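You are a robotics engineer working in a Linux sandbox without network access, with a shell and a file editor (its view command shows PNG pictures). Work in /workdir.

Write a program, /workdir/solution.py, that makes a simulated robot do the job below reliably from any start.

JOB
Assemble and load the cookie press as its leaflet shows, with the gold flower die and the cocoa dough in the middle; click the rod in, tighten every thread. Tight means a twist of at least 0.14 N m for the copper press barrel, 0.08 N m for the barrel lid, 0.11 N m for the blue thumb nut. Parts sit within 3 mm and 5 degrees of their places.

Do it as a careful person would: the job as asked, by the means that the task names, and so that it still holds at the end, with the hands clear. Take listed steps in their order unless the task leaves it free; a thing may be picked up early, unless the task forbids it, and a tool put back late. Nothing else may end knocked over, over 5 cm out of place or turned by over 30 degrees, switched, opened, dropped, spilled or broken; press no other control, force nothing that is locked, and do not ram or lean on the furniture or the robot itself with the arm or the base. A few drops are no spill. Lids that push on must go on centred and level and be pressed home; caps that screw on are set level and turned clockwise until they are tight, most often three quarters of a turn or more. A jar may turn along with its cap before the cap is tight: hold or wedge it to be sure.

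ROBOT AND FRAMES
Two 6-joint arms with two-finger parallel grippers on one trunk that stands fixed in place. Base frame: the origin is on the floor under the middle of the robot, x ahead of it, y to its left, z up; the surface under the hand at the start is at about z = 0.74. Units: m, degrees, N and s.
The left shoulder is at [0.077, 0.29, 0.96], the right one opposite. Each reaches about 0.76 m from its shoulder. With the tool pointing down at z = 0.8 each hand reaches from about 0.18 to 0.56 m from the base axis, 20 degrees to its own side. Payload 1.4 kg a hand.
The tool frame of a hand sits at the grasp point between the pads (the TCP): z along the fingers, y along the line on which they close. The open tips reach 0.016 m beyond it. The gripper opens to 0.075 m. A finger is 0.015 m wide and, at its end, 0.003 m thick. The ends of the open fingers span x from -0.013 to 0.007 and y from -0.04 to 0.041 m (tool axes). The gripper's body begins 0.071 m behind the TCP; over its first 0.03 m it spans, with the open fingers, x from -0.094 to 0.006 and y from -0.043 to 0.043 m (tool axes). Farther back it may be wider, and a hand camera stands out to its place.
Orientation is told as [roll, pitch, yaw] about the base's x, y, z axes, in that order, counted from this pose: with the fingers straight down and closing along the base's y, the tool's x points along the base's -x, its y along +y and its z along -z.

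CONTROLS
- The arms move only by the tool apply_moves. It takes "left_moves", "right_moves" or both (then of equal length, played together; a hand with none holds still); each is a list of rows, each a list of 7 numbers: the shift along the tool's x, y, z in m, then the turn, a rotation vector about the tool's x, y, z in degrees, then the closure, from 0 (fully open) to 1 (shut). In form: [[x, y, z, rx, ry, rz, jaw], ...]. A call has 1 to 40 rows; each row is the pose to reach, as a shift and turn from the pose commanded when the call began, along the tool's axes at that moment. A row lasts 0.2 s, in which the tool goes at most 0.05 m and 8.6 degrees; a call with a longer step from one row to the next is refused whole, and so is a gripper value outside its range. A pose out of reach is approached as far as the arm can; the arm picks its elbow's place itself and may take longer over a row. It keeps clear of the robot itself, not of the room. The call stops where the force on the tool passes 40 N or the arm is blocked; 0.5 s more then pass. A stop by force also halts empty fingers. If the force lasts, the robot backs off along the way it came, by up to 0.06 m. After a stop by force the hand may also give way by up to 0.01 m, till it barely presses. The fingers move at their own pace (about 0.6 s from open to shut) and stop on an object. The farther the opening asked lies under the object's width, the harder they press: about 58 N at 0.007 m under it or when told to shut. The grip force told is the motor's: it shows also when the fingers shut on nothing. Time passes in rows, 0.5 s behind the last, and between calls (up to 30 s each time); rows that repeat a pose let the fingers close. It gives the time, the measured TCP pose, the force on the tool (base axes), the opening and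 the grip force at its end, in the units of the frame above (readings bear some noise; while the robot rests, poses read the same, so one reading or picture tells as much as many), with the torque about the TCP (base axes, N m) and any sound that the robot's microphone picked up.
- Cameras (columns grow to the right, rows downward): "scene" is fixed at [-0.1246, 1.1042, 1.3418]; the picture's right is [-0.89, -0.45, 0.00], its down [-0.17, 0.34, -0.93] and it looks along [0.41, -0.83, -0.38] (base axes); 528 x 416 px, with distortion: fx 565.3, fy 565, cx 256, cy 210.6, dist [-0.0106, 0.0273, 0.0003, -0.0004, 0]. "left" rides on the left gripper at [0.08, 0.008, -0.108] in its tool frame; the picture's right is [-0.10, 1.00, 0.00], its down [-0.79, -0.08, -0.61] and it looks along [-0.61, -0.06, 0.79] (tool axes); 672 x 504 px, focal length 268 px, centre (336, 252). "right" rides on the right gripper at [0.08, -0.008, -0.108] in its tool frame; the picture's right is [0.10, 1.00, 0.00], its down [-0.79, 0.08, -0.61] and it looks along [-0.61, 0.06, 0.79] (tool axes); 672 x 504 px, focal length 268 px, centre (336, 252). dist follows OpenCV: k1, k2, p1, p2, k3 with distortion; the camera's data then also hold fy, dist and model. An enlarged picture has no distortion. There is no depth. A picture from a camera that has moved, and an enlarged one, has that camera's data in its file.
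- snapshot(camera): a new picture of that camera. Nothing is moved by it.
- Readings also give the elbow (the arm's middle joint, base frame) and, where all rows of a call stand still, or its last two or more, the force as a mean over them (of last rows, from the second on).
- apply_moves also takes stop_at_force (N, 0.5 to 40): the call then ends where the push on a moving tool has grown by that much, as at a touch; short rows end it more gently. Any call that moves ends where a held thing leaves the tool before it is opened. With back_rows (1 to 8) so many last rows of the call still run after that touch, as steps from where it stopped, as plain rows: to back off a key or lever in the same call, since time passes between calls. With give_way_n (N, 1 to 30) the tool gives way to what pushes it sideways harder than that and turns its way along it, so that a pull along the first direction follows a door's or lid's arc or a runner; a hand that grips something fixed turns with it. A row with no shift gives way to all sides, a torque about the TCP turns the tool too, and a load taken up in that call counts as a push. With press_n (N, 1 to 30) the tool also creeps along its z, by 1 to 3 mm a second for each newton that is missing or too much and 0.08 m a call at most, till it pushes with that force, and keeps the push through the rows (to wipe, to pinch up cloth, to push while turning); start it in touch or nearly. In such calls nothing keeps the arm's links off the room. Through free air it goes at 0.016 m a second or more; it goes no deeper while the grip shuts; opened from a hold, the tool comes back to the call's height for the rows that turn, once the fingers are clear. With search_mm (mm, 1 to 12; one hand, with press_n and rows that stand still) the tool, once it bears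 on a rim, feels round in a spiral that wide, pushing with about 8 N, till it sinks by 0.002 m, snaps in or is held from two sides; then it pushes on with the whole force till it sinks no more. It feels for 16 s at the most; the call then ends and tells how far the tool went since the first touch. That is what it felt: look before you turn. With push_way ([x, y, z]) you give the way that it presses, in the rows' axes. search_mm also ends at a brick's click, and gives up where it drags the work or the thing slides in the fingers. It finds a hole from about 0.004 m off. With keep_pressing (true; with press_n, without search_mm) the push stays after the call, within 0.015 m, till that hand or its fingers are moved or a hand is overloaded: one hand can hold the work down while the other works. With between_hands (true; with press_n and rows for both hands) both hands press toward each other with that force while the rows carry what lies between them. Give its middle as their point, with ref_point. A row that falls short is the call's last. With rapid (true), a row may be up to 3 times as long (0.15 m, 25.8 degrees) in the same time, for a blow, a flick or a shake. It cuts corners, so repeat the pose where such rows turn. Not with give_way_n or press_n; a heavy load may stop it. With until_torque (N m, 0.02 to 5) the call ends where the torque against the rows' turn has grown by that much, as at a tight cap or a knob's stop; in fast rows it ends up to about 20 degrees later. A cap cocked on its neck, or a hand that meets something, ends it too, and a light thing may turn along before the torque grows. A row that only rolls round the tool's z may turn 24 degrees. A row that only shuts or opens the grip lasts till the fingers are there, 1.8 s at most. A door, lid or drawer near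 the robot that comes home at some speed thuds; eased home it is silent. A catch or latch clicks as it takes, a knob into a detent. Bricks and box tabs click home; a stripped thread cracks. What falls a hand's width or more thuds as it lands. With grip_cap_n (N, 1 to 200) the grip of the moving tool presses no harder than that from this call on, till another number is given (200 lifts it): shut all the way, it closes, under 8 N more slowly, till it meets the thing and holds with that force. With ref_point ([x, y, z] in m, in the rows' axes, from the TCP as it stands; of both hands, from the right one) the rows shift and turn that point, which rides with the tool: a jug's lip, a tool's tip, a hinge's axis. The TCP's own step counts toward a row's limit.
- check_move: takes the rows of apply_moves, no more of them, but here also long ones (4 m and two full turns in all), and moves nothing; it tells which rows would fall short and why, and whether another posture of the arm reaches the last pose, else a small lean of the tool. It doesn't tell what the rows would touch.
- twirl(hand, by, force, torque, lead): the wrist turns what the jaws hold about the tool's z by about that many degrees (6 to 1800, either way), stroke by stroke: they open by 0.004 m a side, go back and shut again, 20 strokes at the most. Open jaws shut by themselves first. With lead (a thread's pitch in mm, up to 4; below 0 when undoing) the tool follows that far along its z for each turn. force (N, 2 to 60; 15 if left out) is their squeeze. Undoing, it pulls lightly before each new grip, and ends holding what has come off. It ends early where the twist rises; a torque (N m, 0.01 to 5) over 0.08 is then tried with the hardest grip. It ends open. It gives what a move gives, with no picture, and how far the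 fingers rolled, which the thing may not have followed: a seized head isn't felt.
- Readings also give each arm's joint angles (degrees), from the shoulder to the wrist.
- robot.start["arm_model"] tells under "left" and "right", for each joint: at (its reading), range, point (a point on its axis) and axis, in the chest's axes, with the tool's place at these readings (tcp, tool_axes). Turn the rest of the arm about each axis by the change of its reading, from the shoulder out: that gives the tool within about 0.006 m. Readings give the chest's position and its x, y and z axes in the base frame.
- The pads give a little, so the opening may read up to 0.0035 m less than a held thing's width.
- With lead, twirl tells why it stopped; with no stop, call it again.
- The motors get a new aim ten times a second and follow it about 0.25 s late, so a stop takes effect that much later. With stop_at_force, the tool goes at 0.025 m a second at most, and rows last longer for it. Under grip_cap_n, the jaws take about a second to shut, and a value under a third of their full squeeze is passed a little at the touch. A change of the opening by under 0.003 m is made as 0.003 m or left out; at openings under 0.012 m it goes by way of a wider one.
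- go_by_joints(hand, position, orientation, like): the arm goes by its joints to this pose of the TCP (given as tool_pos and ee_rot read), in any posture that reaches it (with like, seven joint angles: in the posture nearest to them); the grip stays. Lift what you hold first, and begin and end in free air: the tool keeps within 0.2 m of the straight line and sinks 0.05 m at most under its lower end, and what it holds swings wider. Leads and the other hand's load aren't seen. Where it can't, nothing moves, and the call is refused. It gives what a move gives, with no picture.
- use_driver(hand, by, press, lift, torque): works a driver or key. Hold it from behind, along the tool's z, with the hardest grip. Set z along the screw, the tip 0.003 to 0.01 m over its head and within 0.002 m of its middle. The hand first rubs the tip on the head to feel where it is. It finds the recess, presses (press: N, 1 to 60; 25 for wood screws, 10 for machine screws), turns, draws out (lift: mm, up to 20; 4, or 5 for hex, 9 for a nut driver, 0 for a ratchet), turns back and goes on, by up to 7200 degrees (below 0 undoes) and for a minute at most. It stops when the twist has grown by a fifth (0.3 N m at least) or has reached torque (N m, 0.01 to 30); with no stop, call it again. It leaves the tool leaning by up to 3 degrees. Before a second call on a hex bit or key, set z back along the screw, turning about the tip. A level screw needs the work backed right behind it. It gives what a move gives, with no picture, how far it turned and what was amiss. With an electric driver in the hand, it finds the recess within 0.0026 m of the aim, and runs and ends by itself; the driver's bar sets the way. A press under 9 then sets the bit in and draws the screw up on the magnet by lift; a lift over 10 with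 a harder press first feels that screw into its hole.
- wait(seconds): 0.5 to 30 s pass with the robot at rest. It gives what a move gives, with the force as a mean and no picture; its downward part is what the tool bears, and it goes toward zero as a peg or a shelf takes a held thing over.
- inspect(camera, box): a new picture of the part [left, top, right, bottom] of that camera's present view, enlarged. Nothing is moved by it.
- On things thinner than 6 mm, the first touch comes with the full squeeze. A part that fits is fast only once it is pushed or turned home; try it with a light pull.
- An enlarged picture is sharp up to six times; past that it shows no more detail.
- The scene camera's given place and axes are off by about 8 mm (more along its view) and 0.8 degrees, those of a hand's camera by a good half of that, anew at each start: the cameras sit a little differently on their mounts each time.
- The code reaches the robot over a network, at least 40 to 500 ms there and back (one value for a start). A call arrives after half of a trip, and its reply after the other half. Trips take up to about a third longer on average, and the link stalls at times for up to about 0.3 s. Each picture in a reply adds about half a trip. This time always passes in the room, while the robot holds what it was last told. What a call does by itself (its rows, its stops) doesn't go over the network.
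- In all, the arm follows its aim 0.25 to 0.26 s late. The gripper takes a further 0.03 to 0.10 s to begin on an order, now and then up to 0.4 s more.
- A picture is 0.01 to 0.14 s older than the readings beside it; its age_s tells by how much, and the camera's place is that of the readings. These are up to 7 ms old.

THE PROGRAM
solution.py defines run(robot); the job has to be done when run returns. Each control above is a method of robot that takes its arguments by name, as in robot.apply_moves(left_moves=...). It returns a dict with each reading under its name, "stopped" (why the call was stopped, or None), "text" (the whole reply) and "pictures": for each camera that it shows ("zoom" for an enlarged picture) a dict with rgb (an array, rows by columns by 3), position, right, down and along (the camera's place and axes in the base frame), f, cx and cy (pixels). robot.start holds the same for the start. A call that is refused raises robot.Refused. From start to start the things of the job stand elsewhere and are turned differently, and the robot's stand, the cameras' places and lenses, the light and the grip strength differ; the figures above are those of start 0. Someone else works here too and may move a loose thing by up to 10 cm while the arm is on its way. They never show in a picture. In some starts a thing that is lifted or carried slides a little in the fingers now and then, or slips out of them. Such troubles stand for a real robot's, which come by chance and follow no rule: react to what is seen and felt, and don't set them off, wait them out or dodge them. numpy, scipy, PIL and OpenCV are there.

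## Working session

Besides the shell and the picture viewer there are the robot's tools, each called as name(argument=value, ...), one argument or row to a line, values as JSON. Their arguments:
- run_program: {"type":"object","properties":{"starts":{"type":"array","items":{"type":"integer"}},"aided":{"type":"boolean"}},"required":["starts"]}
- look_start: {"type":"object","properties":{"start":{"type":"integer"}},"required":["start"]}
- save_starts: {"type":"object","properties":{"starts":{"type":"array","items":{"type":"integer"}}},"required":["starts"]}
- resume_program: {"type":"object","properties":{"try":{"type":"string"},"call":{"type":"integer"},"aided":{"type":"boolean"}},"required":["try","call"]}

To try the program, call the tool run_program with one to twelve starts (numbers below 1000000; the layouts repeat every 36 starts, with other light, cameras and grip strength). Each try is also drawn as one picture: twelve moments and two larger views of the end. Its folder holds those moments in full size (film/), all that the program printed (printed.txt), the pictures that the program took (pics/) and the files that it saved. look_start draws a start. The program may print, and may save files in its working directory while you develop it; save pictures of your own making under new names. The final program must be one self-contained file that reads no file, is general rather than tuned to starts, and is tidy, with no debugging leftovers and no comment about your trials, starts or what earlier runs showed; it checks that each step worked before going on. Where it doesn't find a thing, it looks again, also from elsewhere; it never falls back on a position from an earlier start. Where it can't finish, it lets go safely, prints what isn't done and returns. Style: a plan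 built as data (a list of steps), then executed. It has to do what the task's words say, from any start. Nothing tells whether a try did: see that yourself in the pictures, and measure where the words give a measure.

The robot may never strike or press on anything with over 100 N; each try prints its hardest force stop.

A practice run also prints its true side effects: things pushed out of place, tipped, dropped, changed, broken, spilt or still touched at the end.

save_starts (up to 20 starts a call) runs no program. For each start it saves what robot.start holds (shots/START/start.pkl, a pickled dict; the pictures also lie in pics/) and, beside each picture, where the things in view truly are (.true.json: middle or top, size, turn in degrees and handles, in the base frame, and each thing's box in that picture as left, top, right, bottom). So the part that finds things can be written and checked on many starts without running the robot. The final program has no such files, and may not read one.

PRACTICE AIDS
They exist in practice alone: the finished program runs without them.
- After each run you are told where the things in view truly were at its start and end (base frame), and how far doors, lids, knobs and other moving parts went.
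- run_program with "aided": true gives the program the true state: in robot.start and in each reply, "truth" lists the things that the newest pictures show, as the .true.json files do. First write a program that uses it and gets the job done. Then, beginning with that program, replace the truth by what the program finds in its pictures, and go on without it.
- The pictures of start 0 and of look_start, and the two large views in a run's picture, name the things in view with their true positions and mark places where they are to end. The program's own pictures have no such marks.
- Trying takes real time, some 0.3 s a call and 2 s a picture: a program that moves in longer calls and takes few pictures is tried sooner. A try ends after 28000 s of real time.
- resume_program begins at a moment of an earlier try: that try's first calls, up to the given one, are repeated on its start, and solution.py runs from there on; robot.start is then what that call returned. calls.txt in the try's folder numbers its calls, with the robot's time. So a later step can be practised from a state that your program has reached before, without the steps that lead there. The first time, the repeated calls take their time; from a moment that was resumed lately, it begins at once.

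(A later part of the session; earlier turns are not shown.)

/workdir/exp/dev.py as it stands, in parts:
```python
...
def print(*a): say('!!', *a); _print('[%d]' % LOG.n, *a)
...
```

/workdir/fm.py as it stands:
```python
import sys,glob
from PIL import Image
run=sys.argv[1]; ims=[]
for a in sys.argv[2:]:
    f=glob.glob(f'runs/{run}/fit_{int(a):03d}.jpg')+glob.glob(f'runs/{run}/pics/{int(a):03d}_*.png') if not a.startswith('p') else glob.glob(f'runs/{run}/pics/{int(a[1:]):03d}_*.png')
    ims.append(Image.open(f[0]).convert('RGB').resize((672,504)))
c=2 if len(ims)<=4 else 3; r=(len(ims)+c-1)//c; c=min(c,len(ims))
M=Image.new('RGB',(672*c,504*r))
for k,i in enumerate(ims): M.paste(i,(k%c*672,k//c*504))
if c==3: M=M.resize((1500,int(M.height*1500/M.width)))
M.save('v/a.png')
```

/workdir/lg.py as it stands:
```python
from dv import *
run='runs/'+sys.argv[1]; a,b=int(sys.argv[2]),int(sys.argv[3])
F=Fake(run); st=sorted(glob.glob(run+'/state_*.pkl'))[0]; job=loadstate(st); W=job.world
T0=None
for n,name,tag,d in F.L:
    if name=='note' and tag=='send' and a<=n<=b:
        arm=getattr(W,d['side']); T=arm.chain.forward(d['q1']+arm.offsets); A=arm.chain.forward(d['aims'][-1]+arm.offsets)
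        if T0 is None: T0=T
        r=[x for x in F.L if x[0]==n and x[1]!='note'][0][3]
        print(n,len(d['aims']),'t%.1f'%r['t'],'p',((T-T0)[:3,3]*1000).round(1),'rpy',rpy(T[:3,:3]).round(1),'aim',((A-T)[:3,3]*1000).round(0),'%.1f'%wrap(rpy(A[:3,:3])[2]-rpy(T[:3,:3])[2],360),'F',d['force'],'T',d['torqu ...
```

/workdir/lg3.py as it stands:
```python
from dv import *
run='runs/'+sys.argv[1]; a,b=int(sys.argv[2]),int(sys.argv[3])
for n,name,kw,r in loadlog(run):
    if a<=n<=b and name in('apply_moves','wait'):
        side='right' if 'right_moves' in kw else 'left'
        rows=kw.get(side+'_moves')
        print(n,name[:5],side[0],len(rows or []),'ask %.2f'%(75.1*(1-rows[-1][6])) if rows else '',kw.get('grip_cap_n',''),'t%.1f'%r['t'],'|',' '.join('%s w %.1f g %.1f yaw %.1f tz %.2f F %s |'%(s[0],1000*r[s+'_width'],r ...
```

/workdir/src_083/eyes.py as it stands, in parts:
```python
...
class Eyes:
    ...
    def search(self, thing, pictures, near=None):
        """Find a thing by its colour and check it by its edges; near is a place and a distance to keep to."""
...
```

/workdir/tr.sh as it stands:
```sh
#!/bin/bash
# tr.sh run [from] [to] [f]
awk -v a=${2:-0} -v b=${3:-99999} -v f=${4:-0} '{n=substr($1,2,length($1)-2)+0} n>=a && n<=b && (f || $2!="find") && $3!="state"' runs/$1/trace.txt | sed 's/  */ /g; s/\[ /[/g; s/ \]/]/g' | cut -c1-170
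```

View /workdir/v/a.png

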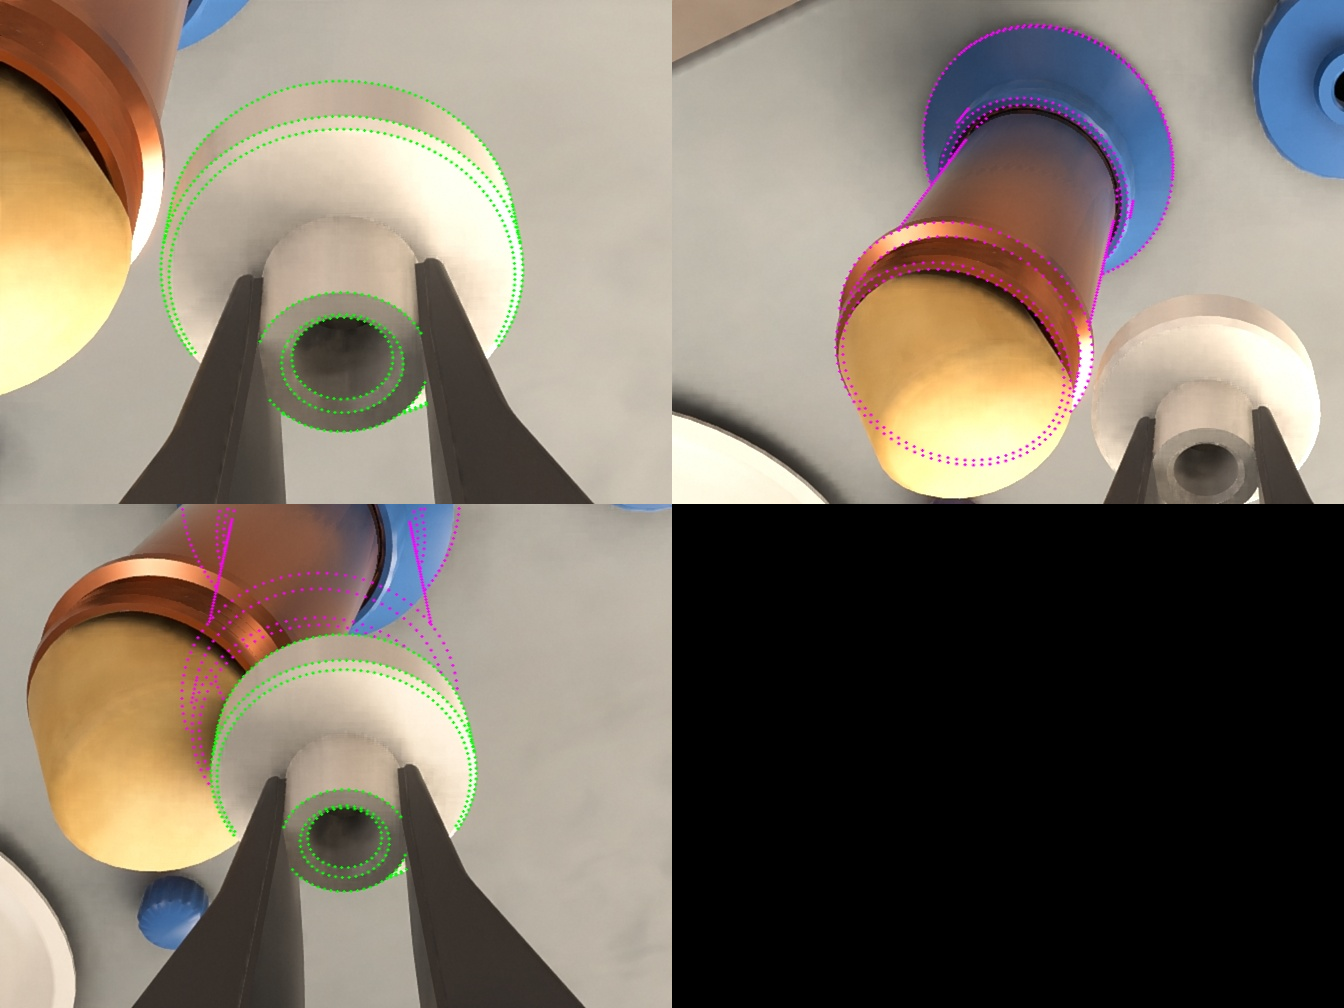

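```bash
cd /workdir && cat src/job.py
```

```text
PLAN = [
    ("survey", "table"),
    ("stand", "foot"),
    ("insert", "die"),
    ("insert", "barrel"),
    ("screw", "barrel"),
    ("insert", "honey"),
    ("insert", "cocoa"),
    ("insert", "honey"),
    ("insert", "piston"),
    ("insert", "rod"),
    ("click", "rod"),
    ("insert", "lid"),
    ("screw", "lid"),
    ("inspect", "rod"),
    ("insert", "handle"),
    ("insert", "nut"),
    ("screw", "nut"),
    ("leave", "press"),
]
ATTEMPTS = 6
DOUGH_BED, DOUGH_STEP = 0.02, 0.0294
PALM_POINT, TAP_OPENING = np.array([-0.06, 0, -0.0645]), 0.038
ROD_LENGTH, TAP_FROM, TAP_STROKE, TAP_STEP = 0.094, 0.07, 0.09, 0.0005
SECOND_TRIES = np.array([(0.3, 0), (1.2, 0), (-0.7, 0), (2, 0), (0.6, 0.8), (0.6, -0.8), (-1.5, 0)]) * 0.0013


class Job:
    """The steps of the plan. Each can be begun again after trouble."""

    def __init__(self, robot):
        self.world = World(robot)
        self.eyes, self.planner, self.hands = Eyes(self.world), Planner(self.world), Hands(self.world)
        self.worker, self.foot, self.part, self.lost, self.levels = None, None, None, None, {}

    def do(self, action, name):
        trouble = self.part = None
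        for _ in range(ATTEMPTS):
            if self.world.heard("crash"):
                raise Trouble("something has broken")
            try:
                if trouble:
                    self.recover(trouble)
                return getattr(self, action)(name)
            except (Trouble, self.world.robot.Refused) as error:
                print(f"{action} {name}: {error}")
                trouble = error
        raise trouble

    def loose(self, name):
        """The part of that name that is still to be put into the press."""
        self.part = self.part or next(thing for thing in self.world.things if thing.name == name and thing not in self.world.pressed)
        return self.part

    def survey(self, _):
        pictures = []
        for arm in self.world.arms:
            if arm.mount is arm.told_mount and not arm.find_mount(arm.adopt(self.world.robot.start["pictures"][arm.side])):
                arm.find_mount(arm.picture())
        for arm in self.world.arms[::-1]:
            pictures += self.eyes.look_round(arm, SURVEY[arm.side])
        missing = self.eyes.take_stock(pictures)
        if missing:
            for arm in self.world.arms[::-1]:
                pictures += self.eyes.look_round(arm, np.array(SURVEY[arm.side]) + [10, -3, 6, -6, 0, -20])
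            missing = self.eyes.take_stock(pictures)
        if missing:
            raise Trouble("not found: " + ", ".join(missing))

    def carrier(self, thing):
        return next((arm for arm in self.world.arms if arm.held is thing), None)

    def put_aside(self, thing, move):
        if not np.isfinite(move.cost):
            raise Trouble(f"neither hand can get at the {thing.name}")
        self.hands.take(thing, move)
        self.hands.set_down(move.arm, move.end)

    def stand(self, name):
        """Put the foot where one hand can work from above and the other reach in from the side."""
        world, planner = self.world, self.planner
        self.foot, world.pressed = world.named(name), []
        self.worker, in_the_way = planner.choose_site()
        for thing in in_the_way:
            anywhere = [(np.zeros(len(PARTS[thing.name].grasps)), PARTS[thing.name].grasps)] * 2
            self.put_aside(thing, planner.detour(thing, self.worker, anywhere))
        if np.linalg.norm((self.foot.T[:3, 3] - planner.site)[:2]) > 0.012:
            ends = planner.each_arm(planner.handling, self.foot, pose(planner.site))
            move = planner.best_move(self.foot, planner.each_arm(planner.handling, self.foot, self.foot.T), ends)
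            if not np.isfinite(move.cost):
                self.put_aside(self.foot, planner.detour(self.foot, self.worker, ends))
                move = planner.best_move(self.foot, planner.each_arm(planner.handling, self.foot, self.foot.T), ends)
            self.put_aside(self.foot, move)
        world.pressed = [self.foot]

    def entries(self, thing):
        """Poses in which a part can go into the press; the handle has to fit the square, and leave the rod free to be held."""
        entry = pose(apply(self.foot.T, PARTS[thing.name].entry * UP))
        if thing.name != "handle":
            return entry @ TURNS
        yaws = azimuth(self.world.named("rod").T[:3, 0]) + np.arange(0, 360, 90)
        costs = self.planner.hold(self.worker, self.foot.T[:3, 3], yaws)[0]
        return spun(entry, yaws[costs <= costs.min() + 1])

    def fetch(self, thing):
        """Take a part in a grasp in which it can go into the press, by way of a free spot if that is easier."""
        planner = self.planner
        ends = planner.each_arm(planner.fitting, thing, self.entries(thing))
        for last in (False, True):
            move = planner.best_move(thing, planner.each_arm(planner.handling, thing, thing.T), ends)
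            aside = Move(np.inf) if last or move.cost < 7 or thing.name == "rod" else planner.detour(thing, self.worker, ends)
            if np.isfinite(move.cost) and move.cost <= aside.cost:
                return self.hands.take(thing, move)
            self.put_aside(thing, aside)

    def line_up(self, arm, thing):
        """Look at the press past the held part. Gives the part's poses at its entry and where it is let go."""
        world, hands, part = self.world, self.hands, PARTS[thing.name]
        ends = self.entries(thing)
        over = max(world.top() - ends[0, 2, 3], 0) + 0.008
        tools = ends @ inv(thing.grip)
        costs = self.planner.awkwardness(arm, tools, over, arm.width, [thing] + world.pressed)
        ahead, aside, higher = part.view
        views = np.array([[shifted(tool, (over + up * higher) * UP + ahead * np.cross(tool[:3, 1], UP) + side * aside * tool[:3, 1])
                           for up in (1, 0) for side in (1, -1)] for tool in tools])
        costs = costs[:, None] + 0.3 * self.planner.awkwardness(arm, views, 0, arm.width, [thing] + world.pressed) + [0, 0, 2, 2]
        if not np.isfinite(costs.min()):
            raise Trouble(f"the {thing.name} cannot be put in as it is held")
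        best = np.unravel_index(costs.argmin(), costs.shape)
        hands.approach(arm, views[best], 0)
        hands.feel(arm)
        hands.spot(arm, self.foot, least=0.3)
        axes, target = ends[best[0], :3, :3], self.foot
        if thing.name in ("rod", "lid", "handle", "nut"):
            target = world.named("piston" if thing.name == "rod" else "rod")
            hands.spot(arm, target, LEANING, 0.25)
        if thing.name == "handle":
            self.read_square(arm, target)
            axes = rot(UP * wrap(angle_about(UP, axes[:, 0], target.T[:3, 0]), math.pi / 2)) @ axes
        level = apply(inv(target.T), self.foot.T[:3, 3])[2]
        entry = pose(apply(target.T, (level + max(part.entry, 0.21 * (thing.name == "lid"))) * UP), axes)
        entry[2, 3] = self.foot.T[2, 3] + part.entry
        base = self.foot if thing.name == "lid" else target
        end = pose([*apply(base.T, (part.release[0] + (base is target) * level) * UP)[:2], self.foot.T[2, 3] + part.release[0]], axes)
        arm.slide(shifted(entry, over * UP) @ inv(thing.grip), speed=0.012)
        return entry, end

    def read_square(self, arm, rod):
        """Measure how the square on the rod is turned."""
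        picture = self.hands.close_up(arm, Thing("square", rod.T, [SQUARE]), 0.012)
        spread = [0.0003] * 3 + [0.002, 0.002, 0.2]
        fits = [self.world.find(picture, rod, spread, guess=rod.T @ turn, count=1, only=[SQUARE]) for turn in TURNS[:6]]
        fit = max(filter(None, fits), key=lambda fit: fit.support, default=None)
        if fit:
            rod.T = pose(rod.T[:3, 3], fit.T[:3, :3])

    def insert(self, name):
        """Put a part into the press."""
        world, hands, part = self.world, self.hands, PARTS[name]
        thing = self.loose(name)
        if thing in world.pressed:
            return
        if not self.carrier(thing):
            self.fetch(thing)
        arm = self.carrier(thing)
        for shift in SECOND_TRIES:
            entry, end = self.line_up(arm, thing)
            shift = shift[0] * (-1 if name == "nut" else 1) * np.cross(arm.tool[:3, 1], UP) + shift[1] * arm.tool[:3, 1]
            hands.bring(arm, shifted(entry, shift + 0.003 * UP))
            for _ in range(3):
                shift += hands.sight(arm)
                miss = (world.pose_of(thing) - shifted(entry, shift))[:3, 3]
                if np.linalg.norm(miss * [1, 1, 0.3]) < 0.0008:
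                    break
                hands.bring(arm, shifted(entry, shift), 0.0006)
            hands.lower(arm, shifted(entry, shift), shifted(end, shift), 0.002 if part.entry > 0.21 or name == "rod" else 0.003)
            if self.entered(arm):
                break
            hands.rise(arm, world.top() + 0.008 - world.pose_of(thing)[2, 3])
        else:
            raise Trouble(f"the {name} does not go in")
        hands.let_go(arm, 0.03 if name == "piston" else min(part.opening + 0.006, 0.075))
        thing.T = pose([*end[:2, 3], self.foot.T[2, 3] + self.rest_height(thing)], end[:3, :3])
        lowest = apply(arm.tool, [0, 0, 0.016])[2]
        hands.rise(arm, max(world.top(), thing.corners()[:, 2].max()) + 0.012 - lowest)
        if not (self.in_place(thing, arm) or name == "die" and self.prod(thing)):
            raise Lost(thing, "in its place")

    def entered(self, arm):
        """Whether the held part is far enough in to be let go. The foot's mouth is shallow, so there it has to look centred too."""
        name, shallow = arm.held.name, arm.held.name in ("die", "barrel")
        if shallow:
            self.hands.sight(arm)
        at = (self.world.pose_of(arm.held) - self.foot.T)[:3, 3]
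        if at[2] < PARTS[name].release[1] and not (shallow and np.linalg.norm(at[:2]) > 0.002):
            return True
        return name in THREADS and self.caught(arm)

    def prod(self, die):
        """Push down, with the tips of the shut fingers, a die that hangs aslant in the foot. Tells whether it is in place then."""
        world, hands, arm = self.world, self.hands, self.worker
        if not world.on_press(die.middle(), 0.005):
            return False
        tools = TURNS @ top_grasps(PARTS["die"].rest, [0])[0]
        tool = tools[self.planner.awkwardness(arm, pose(self.foot.T[:3, 3]) @ tools, 0.03, 0, [die, self.foot]).argmin()]
        hands.approach(arm, shifted(tool, self.foot.T[:3, 3]), 0.03, 0.001)
        hands.spot(arm, self.foot, least=0.3)
        arm.slide(shifted(tool, self.foot.T[:3, 3] + 0.022 * UP), within=0.0015)
        arm.slide(shifted(tool, self.foot.T[:3, 3]), speed=0.003)
        hands.rise(arm, 0.03)
        return self.in_place(die)

    def caught(self, arm):
        """Try with a light lift whether the held part's thread has taken, so that the press comes along; if so, set it back."""
        world, hands, foot = self.world, self.hands, self.foot
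        low, before = world.pose_of(arm.held), arm.tool
        hands.rise(arm, 0.012)
        lifted = arm.tool
        if arm.held.name == "barrel":
            arm.slide(shifted(lifted, self.planner.free_way(arm, foot, 0.028)))
        picture = hands.close_up(arm, foot, 0.02)
        fits = [hands.find_press(picture, T, NEARBY * [0.8, 0.8, 0.6, 3, 3, 1]) for T in (foot.T, arm.tool @ inv(before) @ foot.T)]
        left, carried = [fit.merit if fit else 0 for fit in fits]
        arm.slide(lifted)
        if carried < max(left, 0.3):
            return False
        hands.lower(arm, world.pose_of(arm.held), shifted(low, -0.005 * UP), 0.003)
        return True

    def rest_height(self, thing):
        return PARTS[thing.name].rest or DOUGH_BED + DOUGH_STEP * sum(PARTS[other.name].force is None for other in self.world.pressed)

    def peer(self, aside, turn):
        """Bring the working hand's camera over the press, at a distance from its axis."""
        arm, axis = self.worker, self.foot.T[:3, 3] * [1, 1, 0]
        yaws = azimuth(axis - arm.base) + turn + np.arange(-30, 31, 15)
        tools = np.array([pose(axis + (0.08 - aside) * heading(yaw) + (self.world.top() + 0.035) * UP, hand_axes(yaw, -lean))
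                          for yaw in yaws for lean in (0, 15, 30)])
        costs = self.planner.awkwardness(arm, tools, 0, 0.075)
        if np.isfinite(costs.min()):
            self.hands.approach(arm, tools[costs.argmin()], 0, 0.075)
        return arm

    def in_place(self, thing, arm=None):
        """Look, if need be from several sides, whether a part lies where it should in the press; if so it belongs to it from now on."""
        world, brittle, before = self.world, PARTS[thing.name].force is None, thing.T
        world.pressed.append(thing)
        height = self.rest_height(thing) - DOUGH_STEP * brittle
        thing.T = upright(before, apply(self.foot.T, height * UP))
        views = [(0.012, 0), (0.012, 60), (0.012, -60)] if brittle else [(0.07, 0), (0.07, 70), (0.05, -70)]
        for view in ([None] if arm and not brittle else []) + views:
            eye = self.peer(*view) if view else arm
            try:
                self.hands.spot(eye, self.foot, least=0.3)
                self.hands.spot(eye, thing, PERCHED, 0.35)
            except Lost:
                continue
            at = inv(self.foot.T) @ thing.T
            if abs(at[2, 3] - height) < (0.008 if brittle else 0.0045) and np.linalg.norm(at[:2, 3]) < 0.004 and tilt(at) < (9 if brittle else 4.5):
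                return True
        world.pressed.remove(thing)
        return False

    def click(self, name):
        """Tap the rod home with the palm, from a little nearer each time; a lasting push would crush the dough."""
        world, hands, arm = self.world, self.hands, self.worker
        rod = world.named(name)
        if not world.heard("snap"):
            tools = pose(apply(rod.T, ROD_LENGTH * UP)) @ TURNS @ pose(axes=FINGERS_DOWN) @ pose(-PALM_POINT)
            costs = self.planner.awkwardness(arm, tools, TAP_FROM, TAP_OPENING, world.pressed)
            if not np.isfinite(costs.min()):
                raise Trouble("the hand cannot get over the rod")
            hands.approach(arm, tools[costs.argmin()], TAP_FROM, TAP_OPENING)
            hands.spot(arm, self.foot, least=0.3)
            hands.spot(arm, rod, PERCHED, 0.3)
            touch = pose([*apply(rod.T, ROD_LENGTH * UP)[:2], self.foot.T[2, 3] + PARTS[name].rest + ROD_LENGTH], tools[costs.argmin(), :3, :3])
            arm.slide(shifted(touch, TAP_FROM * UP) @ pose(-PALM_POINT), within=0.0015, point=PALM_POINT, rise=1)
            arm.relax()
            for _ in range(50):
                arm.flick(TAP_STROKE, TAP_STEP)
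                if arm.stopped or world.heard("snap") or world.heard("crash"):
                    break
            hands.rise(arm, touch[2, 3] + TAP_STROKE - apply(arm.tool, PALM_POINT)[2])
        if not world.heard("snap"):
            raise Trouble("the rod did not click")
        rod.T = shifted(rod.T, -0.002 * UP)

    def inspect(self, name):
        """See how the square on the rod is turned, so that the handle can be taken to match."""
        arm, rod = self.peer(0.07, 0), self.world.named(name)
        self.hands.spot(arm, self.foot, least=0.3)
        self.hands.spot(arm, rod, LEANING, 0.25)
        self.read_square(arm, rod)

    def hold_rod(self):
        """Take hold of the rod under the handle with the other hand, so that it cannot turn with the nut.

        Should the rod slip as the nut gets tight, the handle comes round against the fingers and stops it."""
        world, hands, holder = self.world, self.hands, self.world.other(self.worker)
        (cost,), (tool,) = self.planner.hold(self.worker, self.foot.T[:3, 3], [azimuth(world.named("handle").T[:3, 0])])
        if not np.isfinite(cost):
            raise Trouble("the other hand cannot reach the rod")
        hold = shifted(tool, -self.foot.T[:3, 3])
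        hands.approach(holder, tool @ pose([0, 0, -HOLD_WAY]), 0, PARTS["rod"].opening)
        for back, spread in ((0.025, 1.3 * ON_TABLE), (0, NEARBY)):
            hands.spot(holder, self.foot, spread, 0.3)
            holder.slide(shifted(hold, self.foot.T[:3, 3]) @ pose([0, 0, -back]), within=0.001 + back / 10, point=PAD)
        holder.anchored = True
        hands.shut(holder, world.named("rod"), FULL_GRIP)
        return holder.q

    def release_rod(self):
        holder = self.world.other(self.worker)
        if holder.anchored:
            holder.set_jaw(PARTS["rod"].opening)
            holder.slide(holder.tool @ pose([0, 0, -HOLD_WAY]))
            holder.anchored = False

    def screw(self, name):
        """Run a part down its thread stroke by stroke and tighten it, pushing so that the foot cannot turn along."""
        world, hands, arm = self.world, self.hands, self.worker
        thing, part, thread = world.named(name), PARTS[name], THREADS[name]
        other = self.hold_rod() if name == "nut" else None
        yaws = self.planner.sweep(arm, thing, thing.T[:3, 3], other)
        if len(yaws) < 8:
            raise Trouble(f"there is no room to turn the {name}")
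        grasps = spun(np.eye(4), yaws) @ thread.grasp
        tools = pose(thing.T[:3, 3] + 0.026 * UP) @ grasps
        best = self.planner.awkwardness(arm, tools, 0, part.opening, world.pressed).argmin()
        above, grasp = tools[best], grasps[best]
        hands.approach(arm, above, 0, part.opening)
        self.levels.setdefault(name, self.level(arm, thing))
        arm.slide(pose(thing.T[:3, 3]) @ grasp)
        sweep, stiff, tight = yaws[0] - yaws[-1], False, False
        while not tight:
            left = 360 * thread.turns - 40 - thing.screwed
            if left < -400:
                raise Trouble(f"the {name} does not get tight")
            if left > 20 and not stiff:
                stroke = min(left, sweep)
                grip = hands.turn_to(arm, thing, yaws[0] - (sweep - stroke) / 2)
                angles = np.linspace(0, stroke, int(stroke / (45 if thread.push else 110)) + 2)[1:]
                stiff = hands.twist(arm, thing, grip, angles, thread.push, 0.6 * thread.twist) is not None
            else:
                stroke = min(70, sweep)
                grip = hands.turn_to(arm, thing, yaws[0] - (sweep - stroke) / 2)
                twist = hands.twist(arm, thing, grip, np.arange(5, stroke + 1, 5), 1.3 * thread.push, thread.twist)
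                stiff, tight = False, twist is not None and twist > thread.twist
            arm.set_jaw(part.opening)
        hands.rise(arm, above[2, 3] - arm.tool[2, 3])
        arm.slide(above, speed=0.02)
        self.release_rod()
        if self.levels[name] - self.level(arm, thing) < part.rest - thread.seat - 0.0025:
            raise Trouble(f"the {name} is not screwed home")
        thing.T = self.foot.T @ pose(thread.seat * UP)
        if name != "nut":
            self.foot.body.append((thing.body[0][0], pose(thread.seat * UP)))
            world.things.remove(thing)
            world.pressed.remove(thing)

    def level(self, arm, thing):
        """Measure how high a part sits on the press."""
        self.hands.spot(arm, self.foot, least=0.3)
        self.hands.spot(arm, thing, PERCHED, 0.3)
        return (inv(self.foot.T) @ thing.T)[2, 3]

    def leave(self, _):
        for arm in self.world.arms:
            self.world.park(arm)

    def recover(self, trouble):
        """Get the hands clear, put down what cannot be used as it is held, and look for what is lost."""
        world, hands = self.world, self.hands
        lost = self.lost = trouble.thing if isinstance(trouble, Lost) else self.lost
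        for arm in sorted(world.arms, key=lambda arm: arm.anchored):
            if arm.anchored:
                self.release_rod()
                continue
            if arm.held and not hands.holds(arm):
                lost = self.lost = arm.held
                hands.let_go(arm, PARTS[lost.name].opening)
                lost.T = shifted(lost.T, (TABLE - lost.corners()[:, 2].min()) * UP)
            elif not arm.held and arm.jaw > 0.99:
                arm.set_jaw(min(arm.width + 0.016, 0.075))
            low = min(apply(arm.tool, [0, 0, 0.016])[2], arm.held.corners(world.pose_of(arm.held))[:, 2].min() if arm.held else 9)
            near = world.pressed and np.linalg.norm((arm.tool - self.foot.T)[:2, 3]) < 0.07
            if low < (world.top() + 0.008 if near else TABLE + 0.05):
                hands.rise(arm, (world.top() + 0.012 if near else TABLE + 0.055) - low)
        for arm in world.arms:
            if arm.held is lost is not None:
                self.release_unseen(arm)
            elif arm.held and not lost and arm.held.name != "rod":
                self.put_back(arm)
        if lost:
            self.find_again(lost)
            self.lost = None

    def release_unseen(self, arm):
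        """Open the fingers on a brittle part that no longer shows between them, low over a free spot in case it is still there."""
        thing, last = arm.held, self.world.pose_of(arm.held)
        try:
            self.put_back(arm)
        except Lost:
            thing.T = shifted(last, (TABLE - last[2, 3]) * UP)
        if arm.held:
            self.hands.let_go(arm, PARTS[thing.name].opening)

    def put_back(self, arm):
        thing = arm.held
        lies = np.array([T @ turn for T in self.planner.lies(thing, self.worker) for turn in TURNS])
        costs = self.planner.awkwardness(arm, lies @ inv(thing.grip), PARTS[thing.name].rise, opening_for(thing)) if len(lies) else [np.inf]
        if np.isfinite(min(costs)):
            self.hands.set_down(arm, lies[np.argmin(costs)])

    def find_again(self, thing):
        world = self.world
        if thing in world.pressed:
            self.eyes.look_for(self.foot)
        elif thing is self.part and world.on_press(thing.middle(), 0.07) and self.in_place(thing):
            return
        elif thing.name == "rod":
            holder = world.named("rod holder")
            if self.eyes.look_for(holder):
                thing.T = shifted(holder.T, 0.008 * UP)
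        elif not self.eyes.look_for(thing) and not world.on_press(thing.middle()):
            raise Lost(thing, "to be seen anywhere")

    def give_up(self):
        """Leave nothing in the hands, and the hands clear."""
        self.lost = None
        for step in (lambda: self.recover(Trouble()), lambda: self.leave(None)):
            try:
                step()
            except (Trouble, self.world.robot.Refused) as error:
                print(f"while letting go: {error}")


def run(robot):
    job = Job(robot)
    for count, (action, name) in enumerate(PLAN):
        try:
            job.do(action, name)
        except (Trouble, robot.Refused) as error:
            job.give_up()
            print(f"Stopped, as {error}. Not done: " + ", ".join(" ".join(step) for step in PLAN[count:]))
            return
    print("The cookie press is assembled and loaded.")
```

```bash
cd /workdir && ./tr.sh 089_start75 200 356 1 | cut -c1-200; grep state runs/089_start75/trace.txt; grep -i -A40 "truly\|side effect" runs/089_start75/*.txt | head -60
```

```text
[203] find foot sup 0.85 seen 442 shift [-0.32 1.39 -0.2] turn [0.02 0.07 -0.]
[204] find barrel sup 0.90 seen 428 shift [-0.13 -0.76 0.1] turn [-0. 0.48 0.]
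[204] level barrel 24.8 tilt 0.6
[204] == step 5 insert honey
[206] find honey sup 0.85 seen 158 shift [1.03 -2.7 2.88] turn [-0.17 0.04 0.]
[209] find honey sup 0.81 seen 157 shift [0.3 0.71 0.29] turn [-0.07 0.05 0.]
[220] find honey sup 0.87 seen 151 shift [0.17 -0.42 0.46] turn [-0.98 -0.89 -0.04]
[220] take honey left cost 6.6 lean 27 w 38.7 f 2.4 grip err [-0.5 0.24 0.84] [0.16 1.29 0.23]
[222] find honey sup 0.85 seen 153 shift [-0.18 0.12 0.13] turn [0.16 0.27 -0.]
[223] find foot sup 0.88 seen 962 shift [2.37 -0.79 1.01] turn [0.03 -0.02 -0.]
[226] find honey sup 0.89 seen 153 shift [-0.11 0.06 0.02] turn [-0.08 -0.33 0.01]
[226] find press sup 0.91 seen 263 shift [-0.88 -1.23 0.41] turn [0.02 -0.01 -0.]
[226] sight honey shift [-0.91 -1.28 0.41] at [1.86 1.09 142.94]
[229] find honey sup 0.90 seen 153 shift [0.01 -0.02 -0.02] turn [-0.01 0.07 -0.01]
[229] find press sup 0.90 seen 272 shift [-0.05 -0.72 0.75] turn [-0.02 0. 0.]
[229] sight honey shift [-0.05 -0.67 0.75] at [0.93 0.11 141.29]
[236] lower from 142.8 to 125.8 reached 125.7 off [1.01 -0.24] tilt 0.5 F [-2.1 0.8 -1.2]
[237] HEARD heard: thud
[240] find foot sup 0.89 seen 369 shift [-0.79 2.96 -0.33] turn [0.01 -0.01 0.]
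[241] find honey sup 0.98 seen 111 shift [-0.51 0.39 1.17] turn [-0.18 -0.03 -0.]
[241] in_place honey True [-0.62 0.04 21.18] tilt 0.3
[241] == step 6 insert cocoa
[243] find cocoa sup 0.71 seen 155 shift [-0.38 -1.67 1.91] turn [-0.2 0.14 0.]
[245] find cocoa sup 0.70 seen 154 shift [0.08 0.17 -0.05] turn [-0.06 -0.02 -0.]
[252] find cocoa sup 0.83 seen 150 shift [0.52 -0.71 0.21] turn [0.44 1.17 0.03]
[252] take cocoa left cost 4.2 lean 10 w 38.7 f 1.6 grip err [-0.04 0.26 0.23] [0.54 -1.36 0.03]
[254] find cocoa sup 0.83 seen 150 shift [-0. 0.01 0.02] turn [-0.02 0.07 0.03]
[255] find foot sup 0.89 seen 923 shift [1.34 -1.07 -0.09] turn [0. 0.01 -0.]
[258] find cocoa sup 0.86 seen 151 shift [-0.24 0.1 0.2] turn [0.33 -0.03 0.03]
[258] find press sup 0.92 seen 272 shift [-0.1 -0.36 0.32] turn [-0.02 0.01 0.]
[258] sight cocoa shift [-0.07 -0.32 0.32] at [1.43 0.87 143.54]
[261] find cocoa sup 0.86 seen 150 shift [-0.02 0. 0.01] turn [0.15 0.09 0.01]
[261] find press sup 0.93 seen 277 shift [-0.27 -0.96 0.33] turn [-0.02 0.01 0.]
[261] sight cocoa shift [-0.26 -0.91 0.33] at [1.25 0.19 139.77]
[268] lower from 142.1 to 125.1 reached 125.6 off [-0.4 0.52] tilt 0.9 F [0.5 -1.2 -0.9]
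[272] find foot sup 0.90 seen 350 shift [-1.57 2.4 0.16] turn [0.02 0.05 -0.]
[273] find cocoa sup 0.96 seen 154 shift [1.78 0.18 1.37] turn [-0.02 1.7 0.04]
[273] in_place cocoa True [1.11 0.83 50.91] tilt 1.4
[273] == step 7 insert honey
[276] find honey sup 0.86 seen 158 shift [2.65 2.5 0.66] turn [-0.06 -0.06 -0.]
[283] find honey sup 0.84 seen 155 shift [0.54 -1.27 0.35] turn [-0.09 0.14 -0.]
[292] find honey sup 0.89 seen 142 shift [1.07 0.76 -0.07] turn [0.61 -1.58 0.01]
[292] take honey right cost 6.7 lean 27 w 38.4 f 0.9 grip err [-0.66 -0.06 1.26] [0.31 1.43 0.07]
[294] find honey sup 0.88 seen 142 shift [-0.07 -0.07 0.08] turn [-0.06 0.16 0.01]
[295] find foot sup 0.87 seen 898 shift [1.27 -0.64 2.02] turn [0.16 -0.37 -0.]
[298] find honey sup 0.90 seen 143 shift [-0.03 -0.03 0.01] turn [0.11 -0.15 0.]
[298] find press sup 0.84 seen 263 shift [0.59 -0.81 1.93] turn [0.02 0.01 0.]
[298] sight honey shift [0.61 -0.84 1.93] at [-1.96 0.45 143.56]
[306] find honey sup 0.90 seen 143 shift [-0.04 -0.05 0.05] turn [-0.07 0.12 0.]
[306] find press sup 0.88 seen 281 shift [-0.24 0.19 0.33] turn [0.04 0.02 0.]
[306] sight honey shift [-0.18 0.1 0.34] at [-1.41 -0.93 139.62]
[315] find honey sup 0.90 seen 143 shift [-0.01 -0.02 0.08] turn [-0.39 0.41 0.01]
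[315] find press sup 0.89 seen 279 shift [0.67 -0.25 -0.21] turn [0.04 0.03 0.]
[315] sight honey shift [0.74 -0.36 -0.21] at [-3.47 -0.53 140.3]
[330] lower from 144.7 to 127.7 reached 124.3 off [-0.53 0.55] tilt 2.1 F [1. 0.4 0.8]
[335] find foot sup 0.70 seen 316 shift [-2.75 -0.81 -2.27] turn [-0.21 0.26 0.]
[336] find honey sup 0.14 seen 76 shift [-3.04 -2.59 0.9] turn [0.31 -0.39 0.]
[337] find honey sup 0.16 seen 89 shift [6.89 9.17 -0.34] turn [0.27 0.02 -0.]
[339] find foot sup 0.70 seen 338 shift [1.89 2.3 0.57] turn [0.07 -0.12 -0.]
[340] find honey sup 0.42 seen 134 shift [-2.15 -2.29 2.68] turn [-0.74 0.08 0.01]
[341] find honey sup 0.31 seen 106 shift [-2.41 -2.32 1.96] turn [0.14 0.07 0.02]
[341] in_place honey True [-0.65 -3.22 81.53] tilt 0.9
[341] == step 8 insert piston
[343] find piston sup 0.02 seen 447 shift [5.63 2.88 1.17] turn [0. 0. -0.]
[344] find piston sup 0.12 seen 399 shift [22.88 1.95 1.62] turn [-0.03 0.01 -0.]
[344] !! insert piston: the piston is not where it was
[355] find piston sup 0.85 seen 450 shift [1.27 1.49 0.3] turn [0.03 0. -0.]
[50] == state 01 t 107 real 224 s
[68] == state 02 t 162 real 280 s
[101] == state 03 t 195 real 316 s
[136] == state 04 t 240 real 368 s
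[204] == state 05 t 327 real 470 s
[241] == state 06 t 372 real 509 s
[273] == state 07 t 409 real 542 s
[341] == state 08 t 483 real 627 s
```

```bash
cd /workdir && python3 fm.py 089_start75 315 335 336 339 340 341; python3 lg.py 089_start75 315 336 | cut -c1-220; python3 lg3.py 089_start75 328 335 | cut -c1-200
```

```text
316 1 t454.1 p [0. 0. 0.] rpy [ -0.3 -26.7  45.1] aim [1. 0. 5.] 0.3 F [3.3 5.7 0.5] T [-0.07  0.07 -0.02] w38.4 
317 1 t454.9 p [-0.2 -0.4  0.3] rpy [ -0.3 -26.7  45.2] aim [ 0.  2. 11.] 0.4 F [ 1.3  2.1 -0.5] T [ 0.02  0.04 -0.04] w38.4 
318 1 t455.7 p [ 0.3 -0.6  0.3] rpy [ -0.3 -26.7  45.2] aim [ 1.  2. 12.] -0.0 F [-0.7 -0.1 -1. ] T [-0.04  0.    0.  ] w38.4 
319 1 t456.5 p [0.5 0.2 2.8] rpy [  0.1 -27.3  44.7] aim [ 0.  2. 10.] -0.1 F [ 1.5  2.4 -0.8] T [-0.04  0.    0.  ] w38.4 
320 1 t457.3 p [0.4 0.4 2.2] rpy [ -0.1 -27.4  45.1] aim [-0.  0.  3.] 0.2 F [2.5 1.5 1.1] T [0.   0.07 0.03] w38.4 
321 1 t458.1 p [ 0.7 -0.4  1. ] rpy [ -0.1 -27.2  45.1] aim [-1.  1.  3.] 0.1 F [3.8 5.  1.3] T [-0.05  0.03  0.  ] w38.4 
322 1 t458.9 p [ 0.8 -0.7 -1.9] rpy [ -0.1 -27.1  45.1] aim [-1.  2.  5.] 0.1 F [-0.9 -0.7 -0.6] T [ 0.03 -0.02 -0.03] w38.4 
323 1 t459.7 p [ 0.  -0.2  0.2] rpy [  0.1 -27.6  45.1] aim [-1.  2. 11.] -0.1 F [ 1.4  3.2 -0.6] T [-0.01  0.   -0.01] w38.4 
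324 3 t460.9 p [-1.2 -1.9 -2.6] rpy [ -0.1 -27.3  45.1] aim [-1. -0.  5.] 0.1 F [ 2.   3.5 -0.3] T [ 0.03  0.   -0.01] w38.4 
325 3 t462.1 p [-0.4 -0.3 -5.6] rpy [ -0.2 -27.8  45.1] aim [-3. -3. -9.] 0.2 F [ 0.5 -0.4  0.5] T [-0.04  0.03  0.03] w38.4 
326 3 t463.3 p [  0.7   1.5 -11.3] rpy [  0.  -28.3  45.2] aim [-6. -4. -6.] 0.1 F [2.2 2.7 1.4] T [ 0.    0.   -0.03] w38.1 
327 3 t464.5 p [  0.8   1.5 -11.4] rpy [ -0.1 -28.3  45.2] aim [-3. -3. -3.] 0.3 F [ 1.3  1.9 -0.7] T [-0.03  0.03 -0.01] w38.1 
328 3 t465.7 p [  0.2   1.1 -15.6] rpy [  0.  -28.2  45.3] aim [-6. -5. -1.] 0.2 F [2.1 3.1 1.4] T [ 0.   -0.01 -0.03] w38.1 
329 3 t466.9 p [  0.3   1.2 -17.4] rpy [ -0.1 -28.3  45.3] aim [-4. -5. -6.] 0.3 F [1.4 1.5 1.4] T [-0.02  0.04 -0.03] w38.1 
330 1 t467.7 p [  0.3   1.4 -17.5] rpy [ -0.1 -28.3  45.2] aim [-2. -1.  1.] 0.3 F [1.  0.4 0.8] T [0.06 0.02 0.  ] w38.1 
331 2 t468.9 p [  0.4   0.9 -18.3] rpy [ -0.1 -28.2  45.2] aim [-2. -1.  2.] 0.3 F [1.73 2.47 0.64] T [ 0.01  0.02 -0.01] w61.1 
332 3 t470.1 p [ -0.4  -1.1 -12.2] rpy [ -0.1 -28.   45.2] aim [-0.  2. 13.] 0.0 F [ 0.9 -0.2 -2. ] T [ 0.03 -0.02  0.01] w61.1 
333 33 t477.4 p [ -70.2 -544.3   65.6] rpy [  0.   -0.3 -24.7] aim [-4.  1.  2.] -0.1 F [1.4 0.7 0.2] T [-0.02  0.    0.01] w61.1 
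334 15 t481.0 p [72.4  5.5 -2.8] rpy [-0.6  0.2  2.8] aim [ 2. -3. -3.] -0.1 F [-3.3  1.6 -0.9] T [ 0.01  0.02 -0.02] w74.7 
328 apply r 3 ask 38.38  t465.7 | r w 38.1 g 1.1 yaw 133.8 tz -0.03 F [2.1 3.1 1.4] | 
329 apply r 3 ask 38.38  t466.9 | r w 38.1 g 1.4 yaw 133.8 tz -0.03 F [1.4 1.5 1.4] | 
330 apply r 1 ask 38.38  t467.7 | r w 38.1 g 1.4 yaw 133.7 tz 0.00 F [1.  0.4 0.8] | 
331 apply r 2 ask 61.00  t468.9 | r w 61.1 g 0.1 yaw 133.7 tz -0.01 F [0.7 2.3 1.2] | 
332 apply r 3 ask 61.00  t470.1 | r w 61.1 g 0.0 yaw 133.7 tz 0.01 F [ 0.9 -0.2 -2. ] | 
333 apply r 33 ask 61.00  t477.4 | r w 61.1 g 0.0 yaw 64.3 tz 0.01 F [1.4 0.7 0.2] | 
334 apply l 15 ask 75.00  t481.0 | l w 74.7 g 0.0 yaw 92.3 tz -0.02 F [-3.3  1.6 -0.9] | 
```

View /workdir/v/a.png

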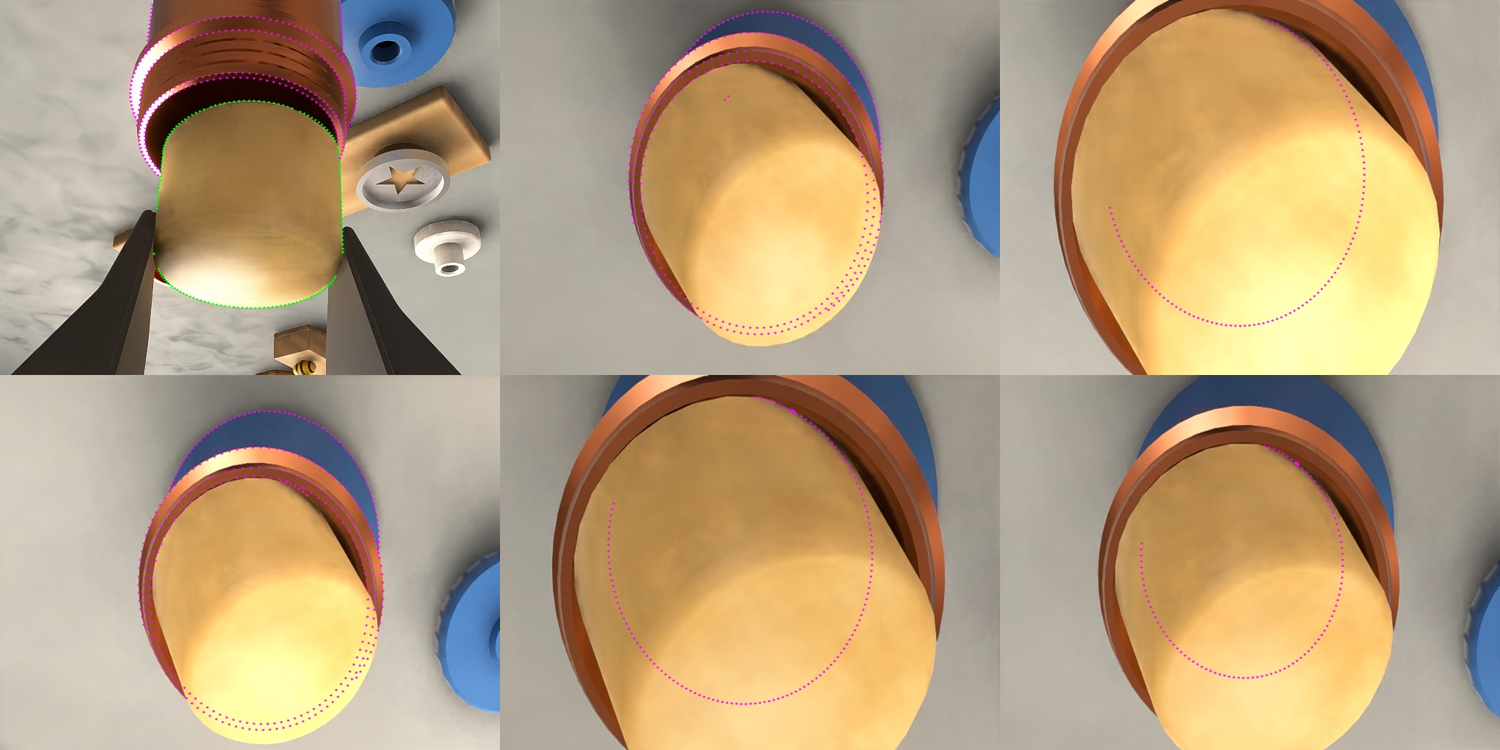

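```bash
cd /workdir && cat > t90.py <<'EOF'
import glob,re,collections
S=collections.defaultdict(list)
for f in sorted(glob.glob('runs/0[6-9]*_start*/trace.txt')):
    L=open(f).read().splitlines()
    for i,l in enumerate(L):
        m=re.search(r'in_place (\w+) (True|False)',l)
        if m:
            best=[];j=i-1
            while j>=0 and f'find {m[1]}' in L[j]:
                best.append(float(re.search(r'sup (\S+)',L[j])[1]));j-=1
            S[m[1],m[2]].append((max(best) if best else -1,f.split('/')[1]))
for k,v in S.items():
    v.sort();print(k,len(v),v[:7],'median',v[len(v)//2][0])
EOF
python3 t90.py; cat src/parts.py
```

```text
('die', 'True') 84 [(0.52, '083_start65'), (0.55, '072_start19'), (0.57, '070_start10'), (0.57, '089_start79'), (0.58, '067_start2'), (0.59, '071_start13'), (0.59, '071_start8')] median 0.7
('barrel', 'True') 81 [(0.69, '060_start4'), (0.69, '089_start79'), (0.71, '067_start4'), (0.71, '071_start14'), (0.71, '073_start29'), (0.71, '083_start63'), (0.71, '089_start70')] median 0.82
('honey', 'True') 155 [(0.42, '089_start75'), (0.63, '083_start66'), (0.76, '072_start19'), (0.77, '089_start68'), (0.77, '089_start70'), (0.78, '071_start13'), (0.82, '070_start10')] median 0.98
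('cocoa', 'True') 79 [(0.57, '089_start79'), (0.58, '071_start10'), (0.61, '083_start65'), (0.65, '079_start41'), (0.65, '089_start74'), (0.68, '067_start2'), (0.69, '072_start21')] median 0.93
('piston', 'True') 74 [(0.79, '089_start73'), (0.8, '071_start15'), (0.84, '060_start2'), (0.84, '073_start29'), (0.84, '079_start43'), (0.85, '067_start1'), (0.85, '071_start13')] median 0.92
('rod', 'True') 73 [(0.64, '072_start21'), (0.64, '079_start44'), (0.65, '083_start57'), (0.67, '073_start29'), (0.67, '079_start43'), (0.68, '060_start4'), (0.68, '071_start10')] median 0.73
('lid', 'True') 62 [(0.75, '078_start34'), (0.75, '079_start41'), (0.77, '079_start43'), (0.78, '071_start12'), (0.78, '073_start29'), (0.78, '078_start39'), (0.8, '071_start13')] median 0.84
('handle', 'True') 56 [(0.8, '073_start29'), (0.82, '070_start7'), (0.82, '083_start60'), (0.84, '073_start30'), (0.84, '078_start39'), (0.84, '083_start56'), (0.84, '083_start63')] median 0.87
('nut', 'True') 55 [(0.65, '079_start43'), (0.67, '089_start78'), (0.68, '071_start13'), (0.7, '083_start56'), (0.71, '089_start68'), (0.72, '079_start41'), (0.72, '081_start51')] median 0.79
('handle', 'False') 8 [(0.11, '071_start11'), (0.12, '071_start11'), (0.12, '071_start11'), (0.13, '071_start11'), (0.13, '071_start11'), (0.13, '071_start11'), (0.86, '067_start6')] median 0.13
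('barrel', 'False') 6 [(0.24, '072_start14'), (0.24, '072_start14'), (0.24, '072_start14'), (0.24, '072_start14'), (0.25, '072_start14'), (0.26, '072_start14')] median 0.24
('die', 'False') 7 [(0.6, '072_start20'), (0.64, '072_start20'), (0.64, '072_start20'), (0.64, '072_start20'), (0.66, '072_start20'), (0.73, '072_start20'), (0.95, '073_start26')] median 0.64
('rod', 'False') 3 [(0.4, '073_start28'), (0.45, '073_start28'), (0.71, '081_start48')] median 0.45


SPINS = np.arange(0, 360, 15)
TURNS = spun(np.eye(4), SPINS)


def top_grasps(tip, leans):
    """Tool poses in an upright part's frame, with the lowest corner of the fingers at the height tip."""
    grasps = []
    for lean in leans:
        axes = hand_axes(0, -lean)
        pad = np.array([0.001 + 0.003 * math.sin(math.radians(lean)), 0, 0.012])
        grasps.append(pose([*-(axes @ pad)[:2], tip - (FINGER[:4] @ axes[2]).min() / 1000], axes))
    return np.array(grasps)


def wall_grasps(leans):
    """Tool poses across the barrel's wall, as high as its collar and the palm allow."""
    pad = spatial.ConvexHull(FINGER[:, [0, 2]] / 1000).equations
    collar = np.array([(x, 0, 0.099) for x in np.linspace(-0.011, 0.011, 5)])
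    grasps = []
    for lean in leans:
        for flip in (0, math.pi):
            axes = hand_axes(0, -lean) @ rot(flip * UP)
            for height in (0.072, 0.064, 0.056, 0.048):
                grasp = pose(height * UP - 0.001 * axes[:, 2], axes)
                beside = (apply(inv(grasp), collar)[:, [0, 2]] @ pad[:, :2].T + pad[:, 2]).max(1).min()
                if beside > 0.004 and apply(inv(grasp), BARREL.corners)[:, 2].min() > -0.06:
                    grasps.append(grasp)
                    break
    return np.array(grasps)


class Part:
    """How a part is handled. Lengths are given in mm, and heights are those of its bottom in the press.

    width, tip, force: where and how hard the fingers hold it (no force: it is brittle). lean: how far the hand may lean
    at the press. view: from how far ahead, aside and above the hand looks at the press. entry: where the part is lined up.
    release: between which heights it is let go. rest: where it then comes to lie."""

    def __init__(self, shapes, width, tip, force, lean=0, view=(0, 0, 0), entry=0, release=(0, 0), rest=0, rise=30, grasps=None):
        self.shapes, self.force = shapes, force
        self.width, self.tip, self.entry, self.rest, self.rise = np.array([width, tip, entry, rest, rise]) / 1000
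        self.view, self.release = np.array(view) / 1000, np.array(release) / 1000
        self.opening = min(self.width + 0.016, 0.075)
        self.grasps = top_grasps(self.tip, (-10, 0, 10, 20, 27, 34, 40, 45, 50)) if grasps is None else grasps
        self.fit = np.degrees(np.arccos(-self.grasps[:, 2, 2])) < lean + 0.5
        self.turns, self.askew = np.array([TURNS] * len(self.grasps)), np.zeros(len(TURNS))


class Bar(Part):
    """A part that is not round. It can be taken by an end too, and swings into line when the fingers close on it askew."""

    def __init__(self, *arguments):
        super().__init__(*arguments)
        pivots = [np.eye(4)] * len(self.grasps) + [pose([-0.028, 0, 0])] * 4
        self.grasps = np.array(pivots) @ np.vstack([self.grasps, self.grasps[-4:]])
        self.fit = np.r_[self.fit, [False] * 4]
        angles = np.arange(-45, 46, 15)
        self.turns = np.array([[end @ turn @ inv(pivot) for end in spun(np.eye(4), (0, 180)) for turn in spun(pivot, angles)]
                               for pivot in pivots])
        self.askew = np.tile(np.abs(angles), 2)


class Thread:
    """A thread: its pitch and the seat of its part in mm, its turns, and the grasp, grip, push and twist that it is tightened with."""

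    def __init__(self, pitch, seat, turns, tip, lean, force, push, twist):
        self.pitch, self.seat, self.turns, self.force, self.push, self.twist = pitch / 1000, seat / 1000, turns, force, push, twist
        self.grasp = top_grasps(tip / 1000, [lean])[0]


PARTS = {
    "foot": Part([FOOT], 57, 19, 30),
    "die": Part([DIE], 47, 2.5, 20, 20, (0, 60, 0), 36.5, (30.5, 35), 17),
    "barrel": Part([BARREL], 48, 103.5, FULL_GRIP, 62, (0, 75, 12), 36.5, (25, 34.5), 30, 50, wall_grasps(range(30, 141, 10))),
    "honey": Part([DOUGH], 39, 16, None, 34, (0, 50, 0), 141, (124, 131)),
    "cocoa": Part([DOUGH], 39, 16, None, 34, (0, 50, 0), 141, (124, 131)),
    "piston": Part([PISTON], 18, 15, 25, 20, (0, 50, 0), 141, (120, 130), 108.2),
    "rod": Part([SHAFT, SQUARE, STUD], 10, 45, FULL_GRIP, 50, (0, 15, 30), 138, (123, 128.5), 121, 50),
    "lid": Part([LID], 56.4, 7, 30, 27, (40, 0, 0), 204, (126, 135), 131),
    "handle": Bar([HANDLE], 20, 4, 30, 27, (0, 28, 0), 216.5, (194, 198.5), 191),
    "nut": Part([NUT], 25.4, 5, 25, 27, (28, 0, 0), 216.5, (206, 212), 209.7),
}
THREADS = {
    "barrel": Thread(3, 23.8, 2, 103.5, 0, 40, 12, 0.25),
    "lid": Thread(3, 124.5, 2, 5, -10, 40, 12, 0.2),
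    "nut": Thread(1, 203.5, 6, 5, 0, 35, 0, 0.25),
}
STANDS = {"plate": [PLATE], "rod holder": [ROD_HOLDER], "die holder": [DIE_HOLDER], "other die": [DIE], "shelf": [SHELF]}
SHAPES = {**STANDS, **{name: part.shapes for name, part in PARTS.items()}}
BEDS = {"honey": {"plate": 0.0037}, "cocoa": {"plate": 0.0037}, "die": {"die holder": 0.02}, "die holder": {"die": 0, "other die": 0},
        "plate": {"honey": 0, "cocoa": 0}, "rod holder": {"rod": 0}}
WHOLE_PRESS = [Turned([(0, 0), (40, 0), (29, 16), (29, 147), (0, 147)], [], []), Turned([(0, 0), (12, 0), (12, 215), (0, 215)], [], [])]
```

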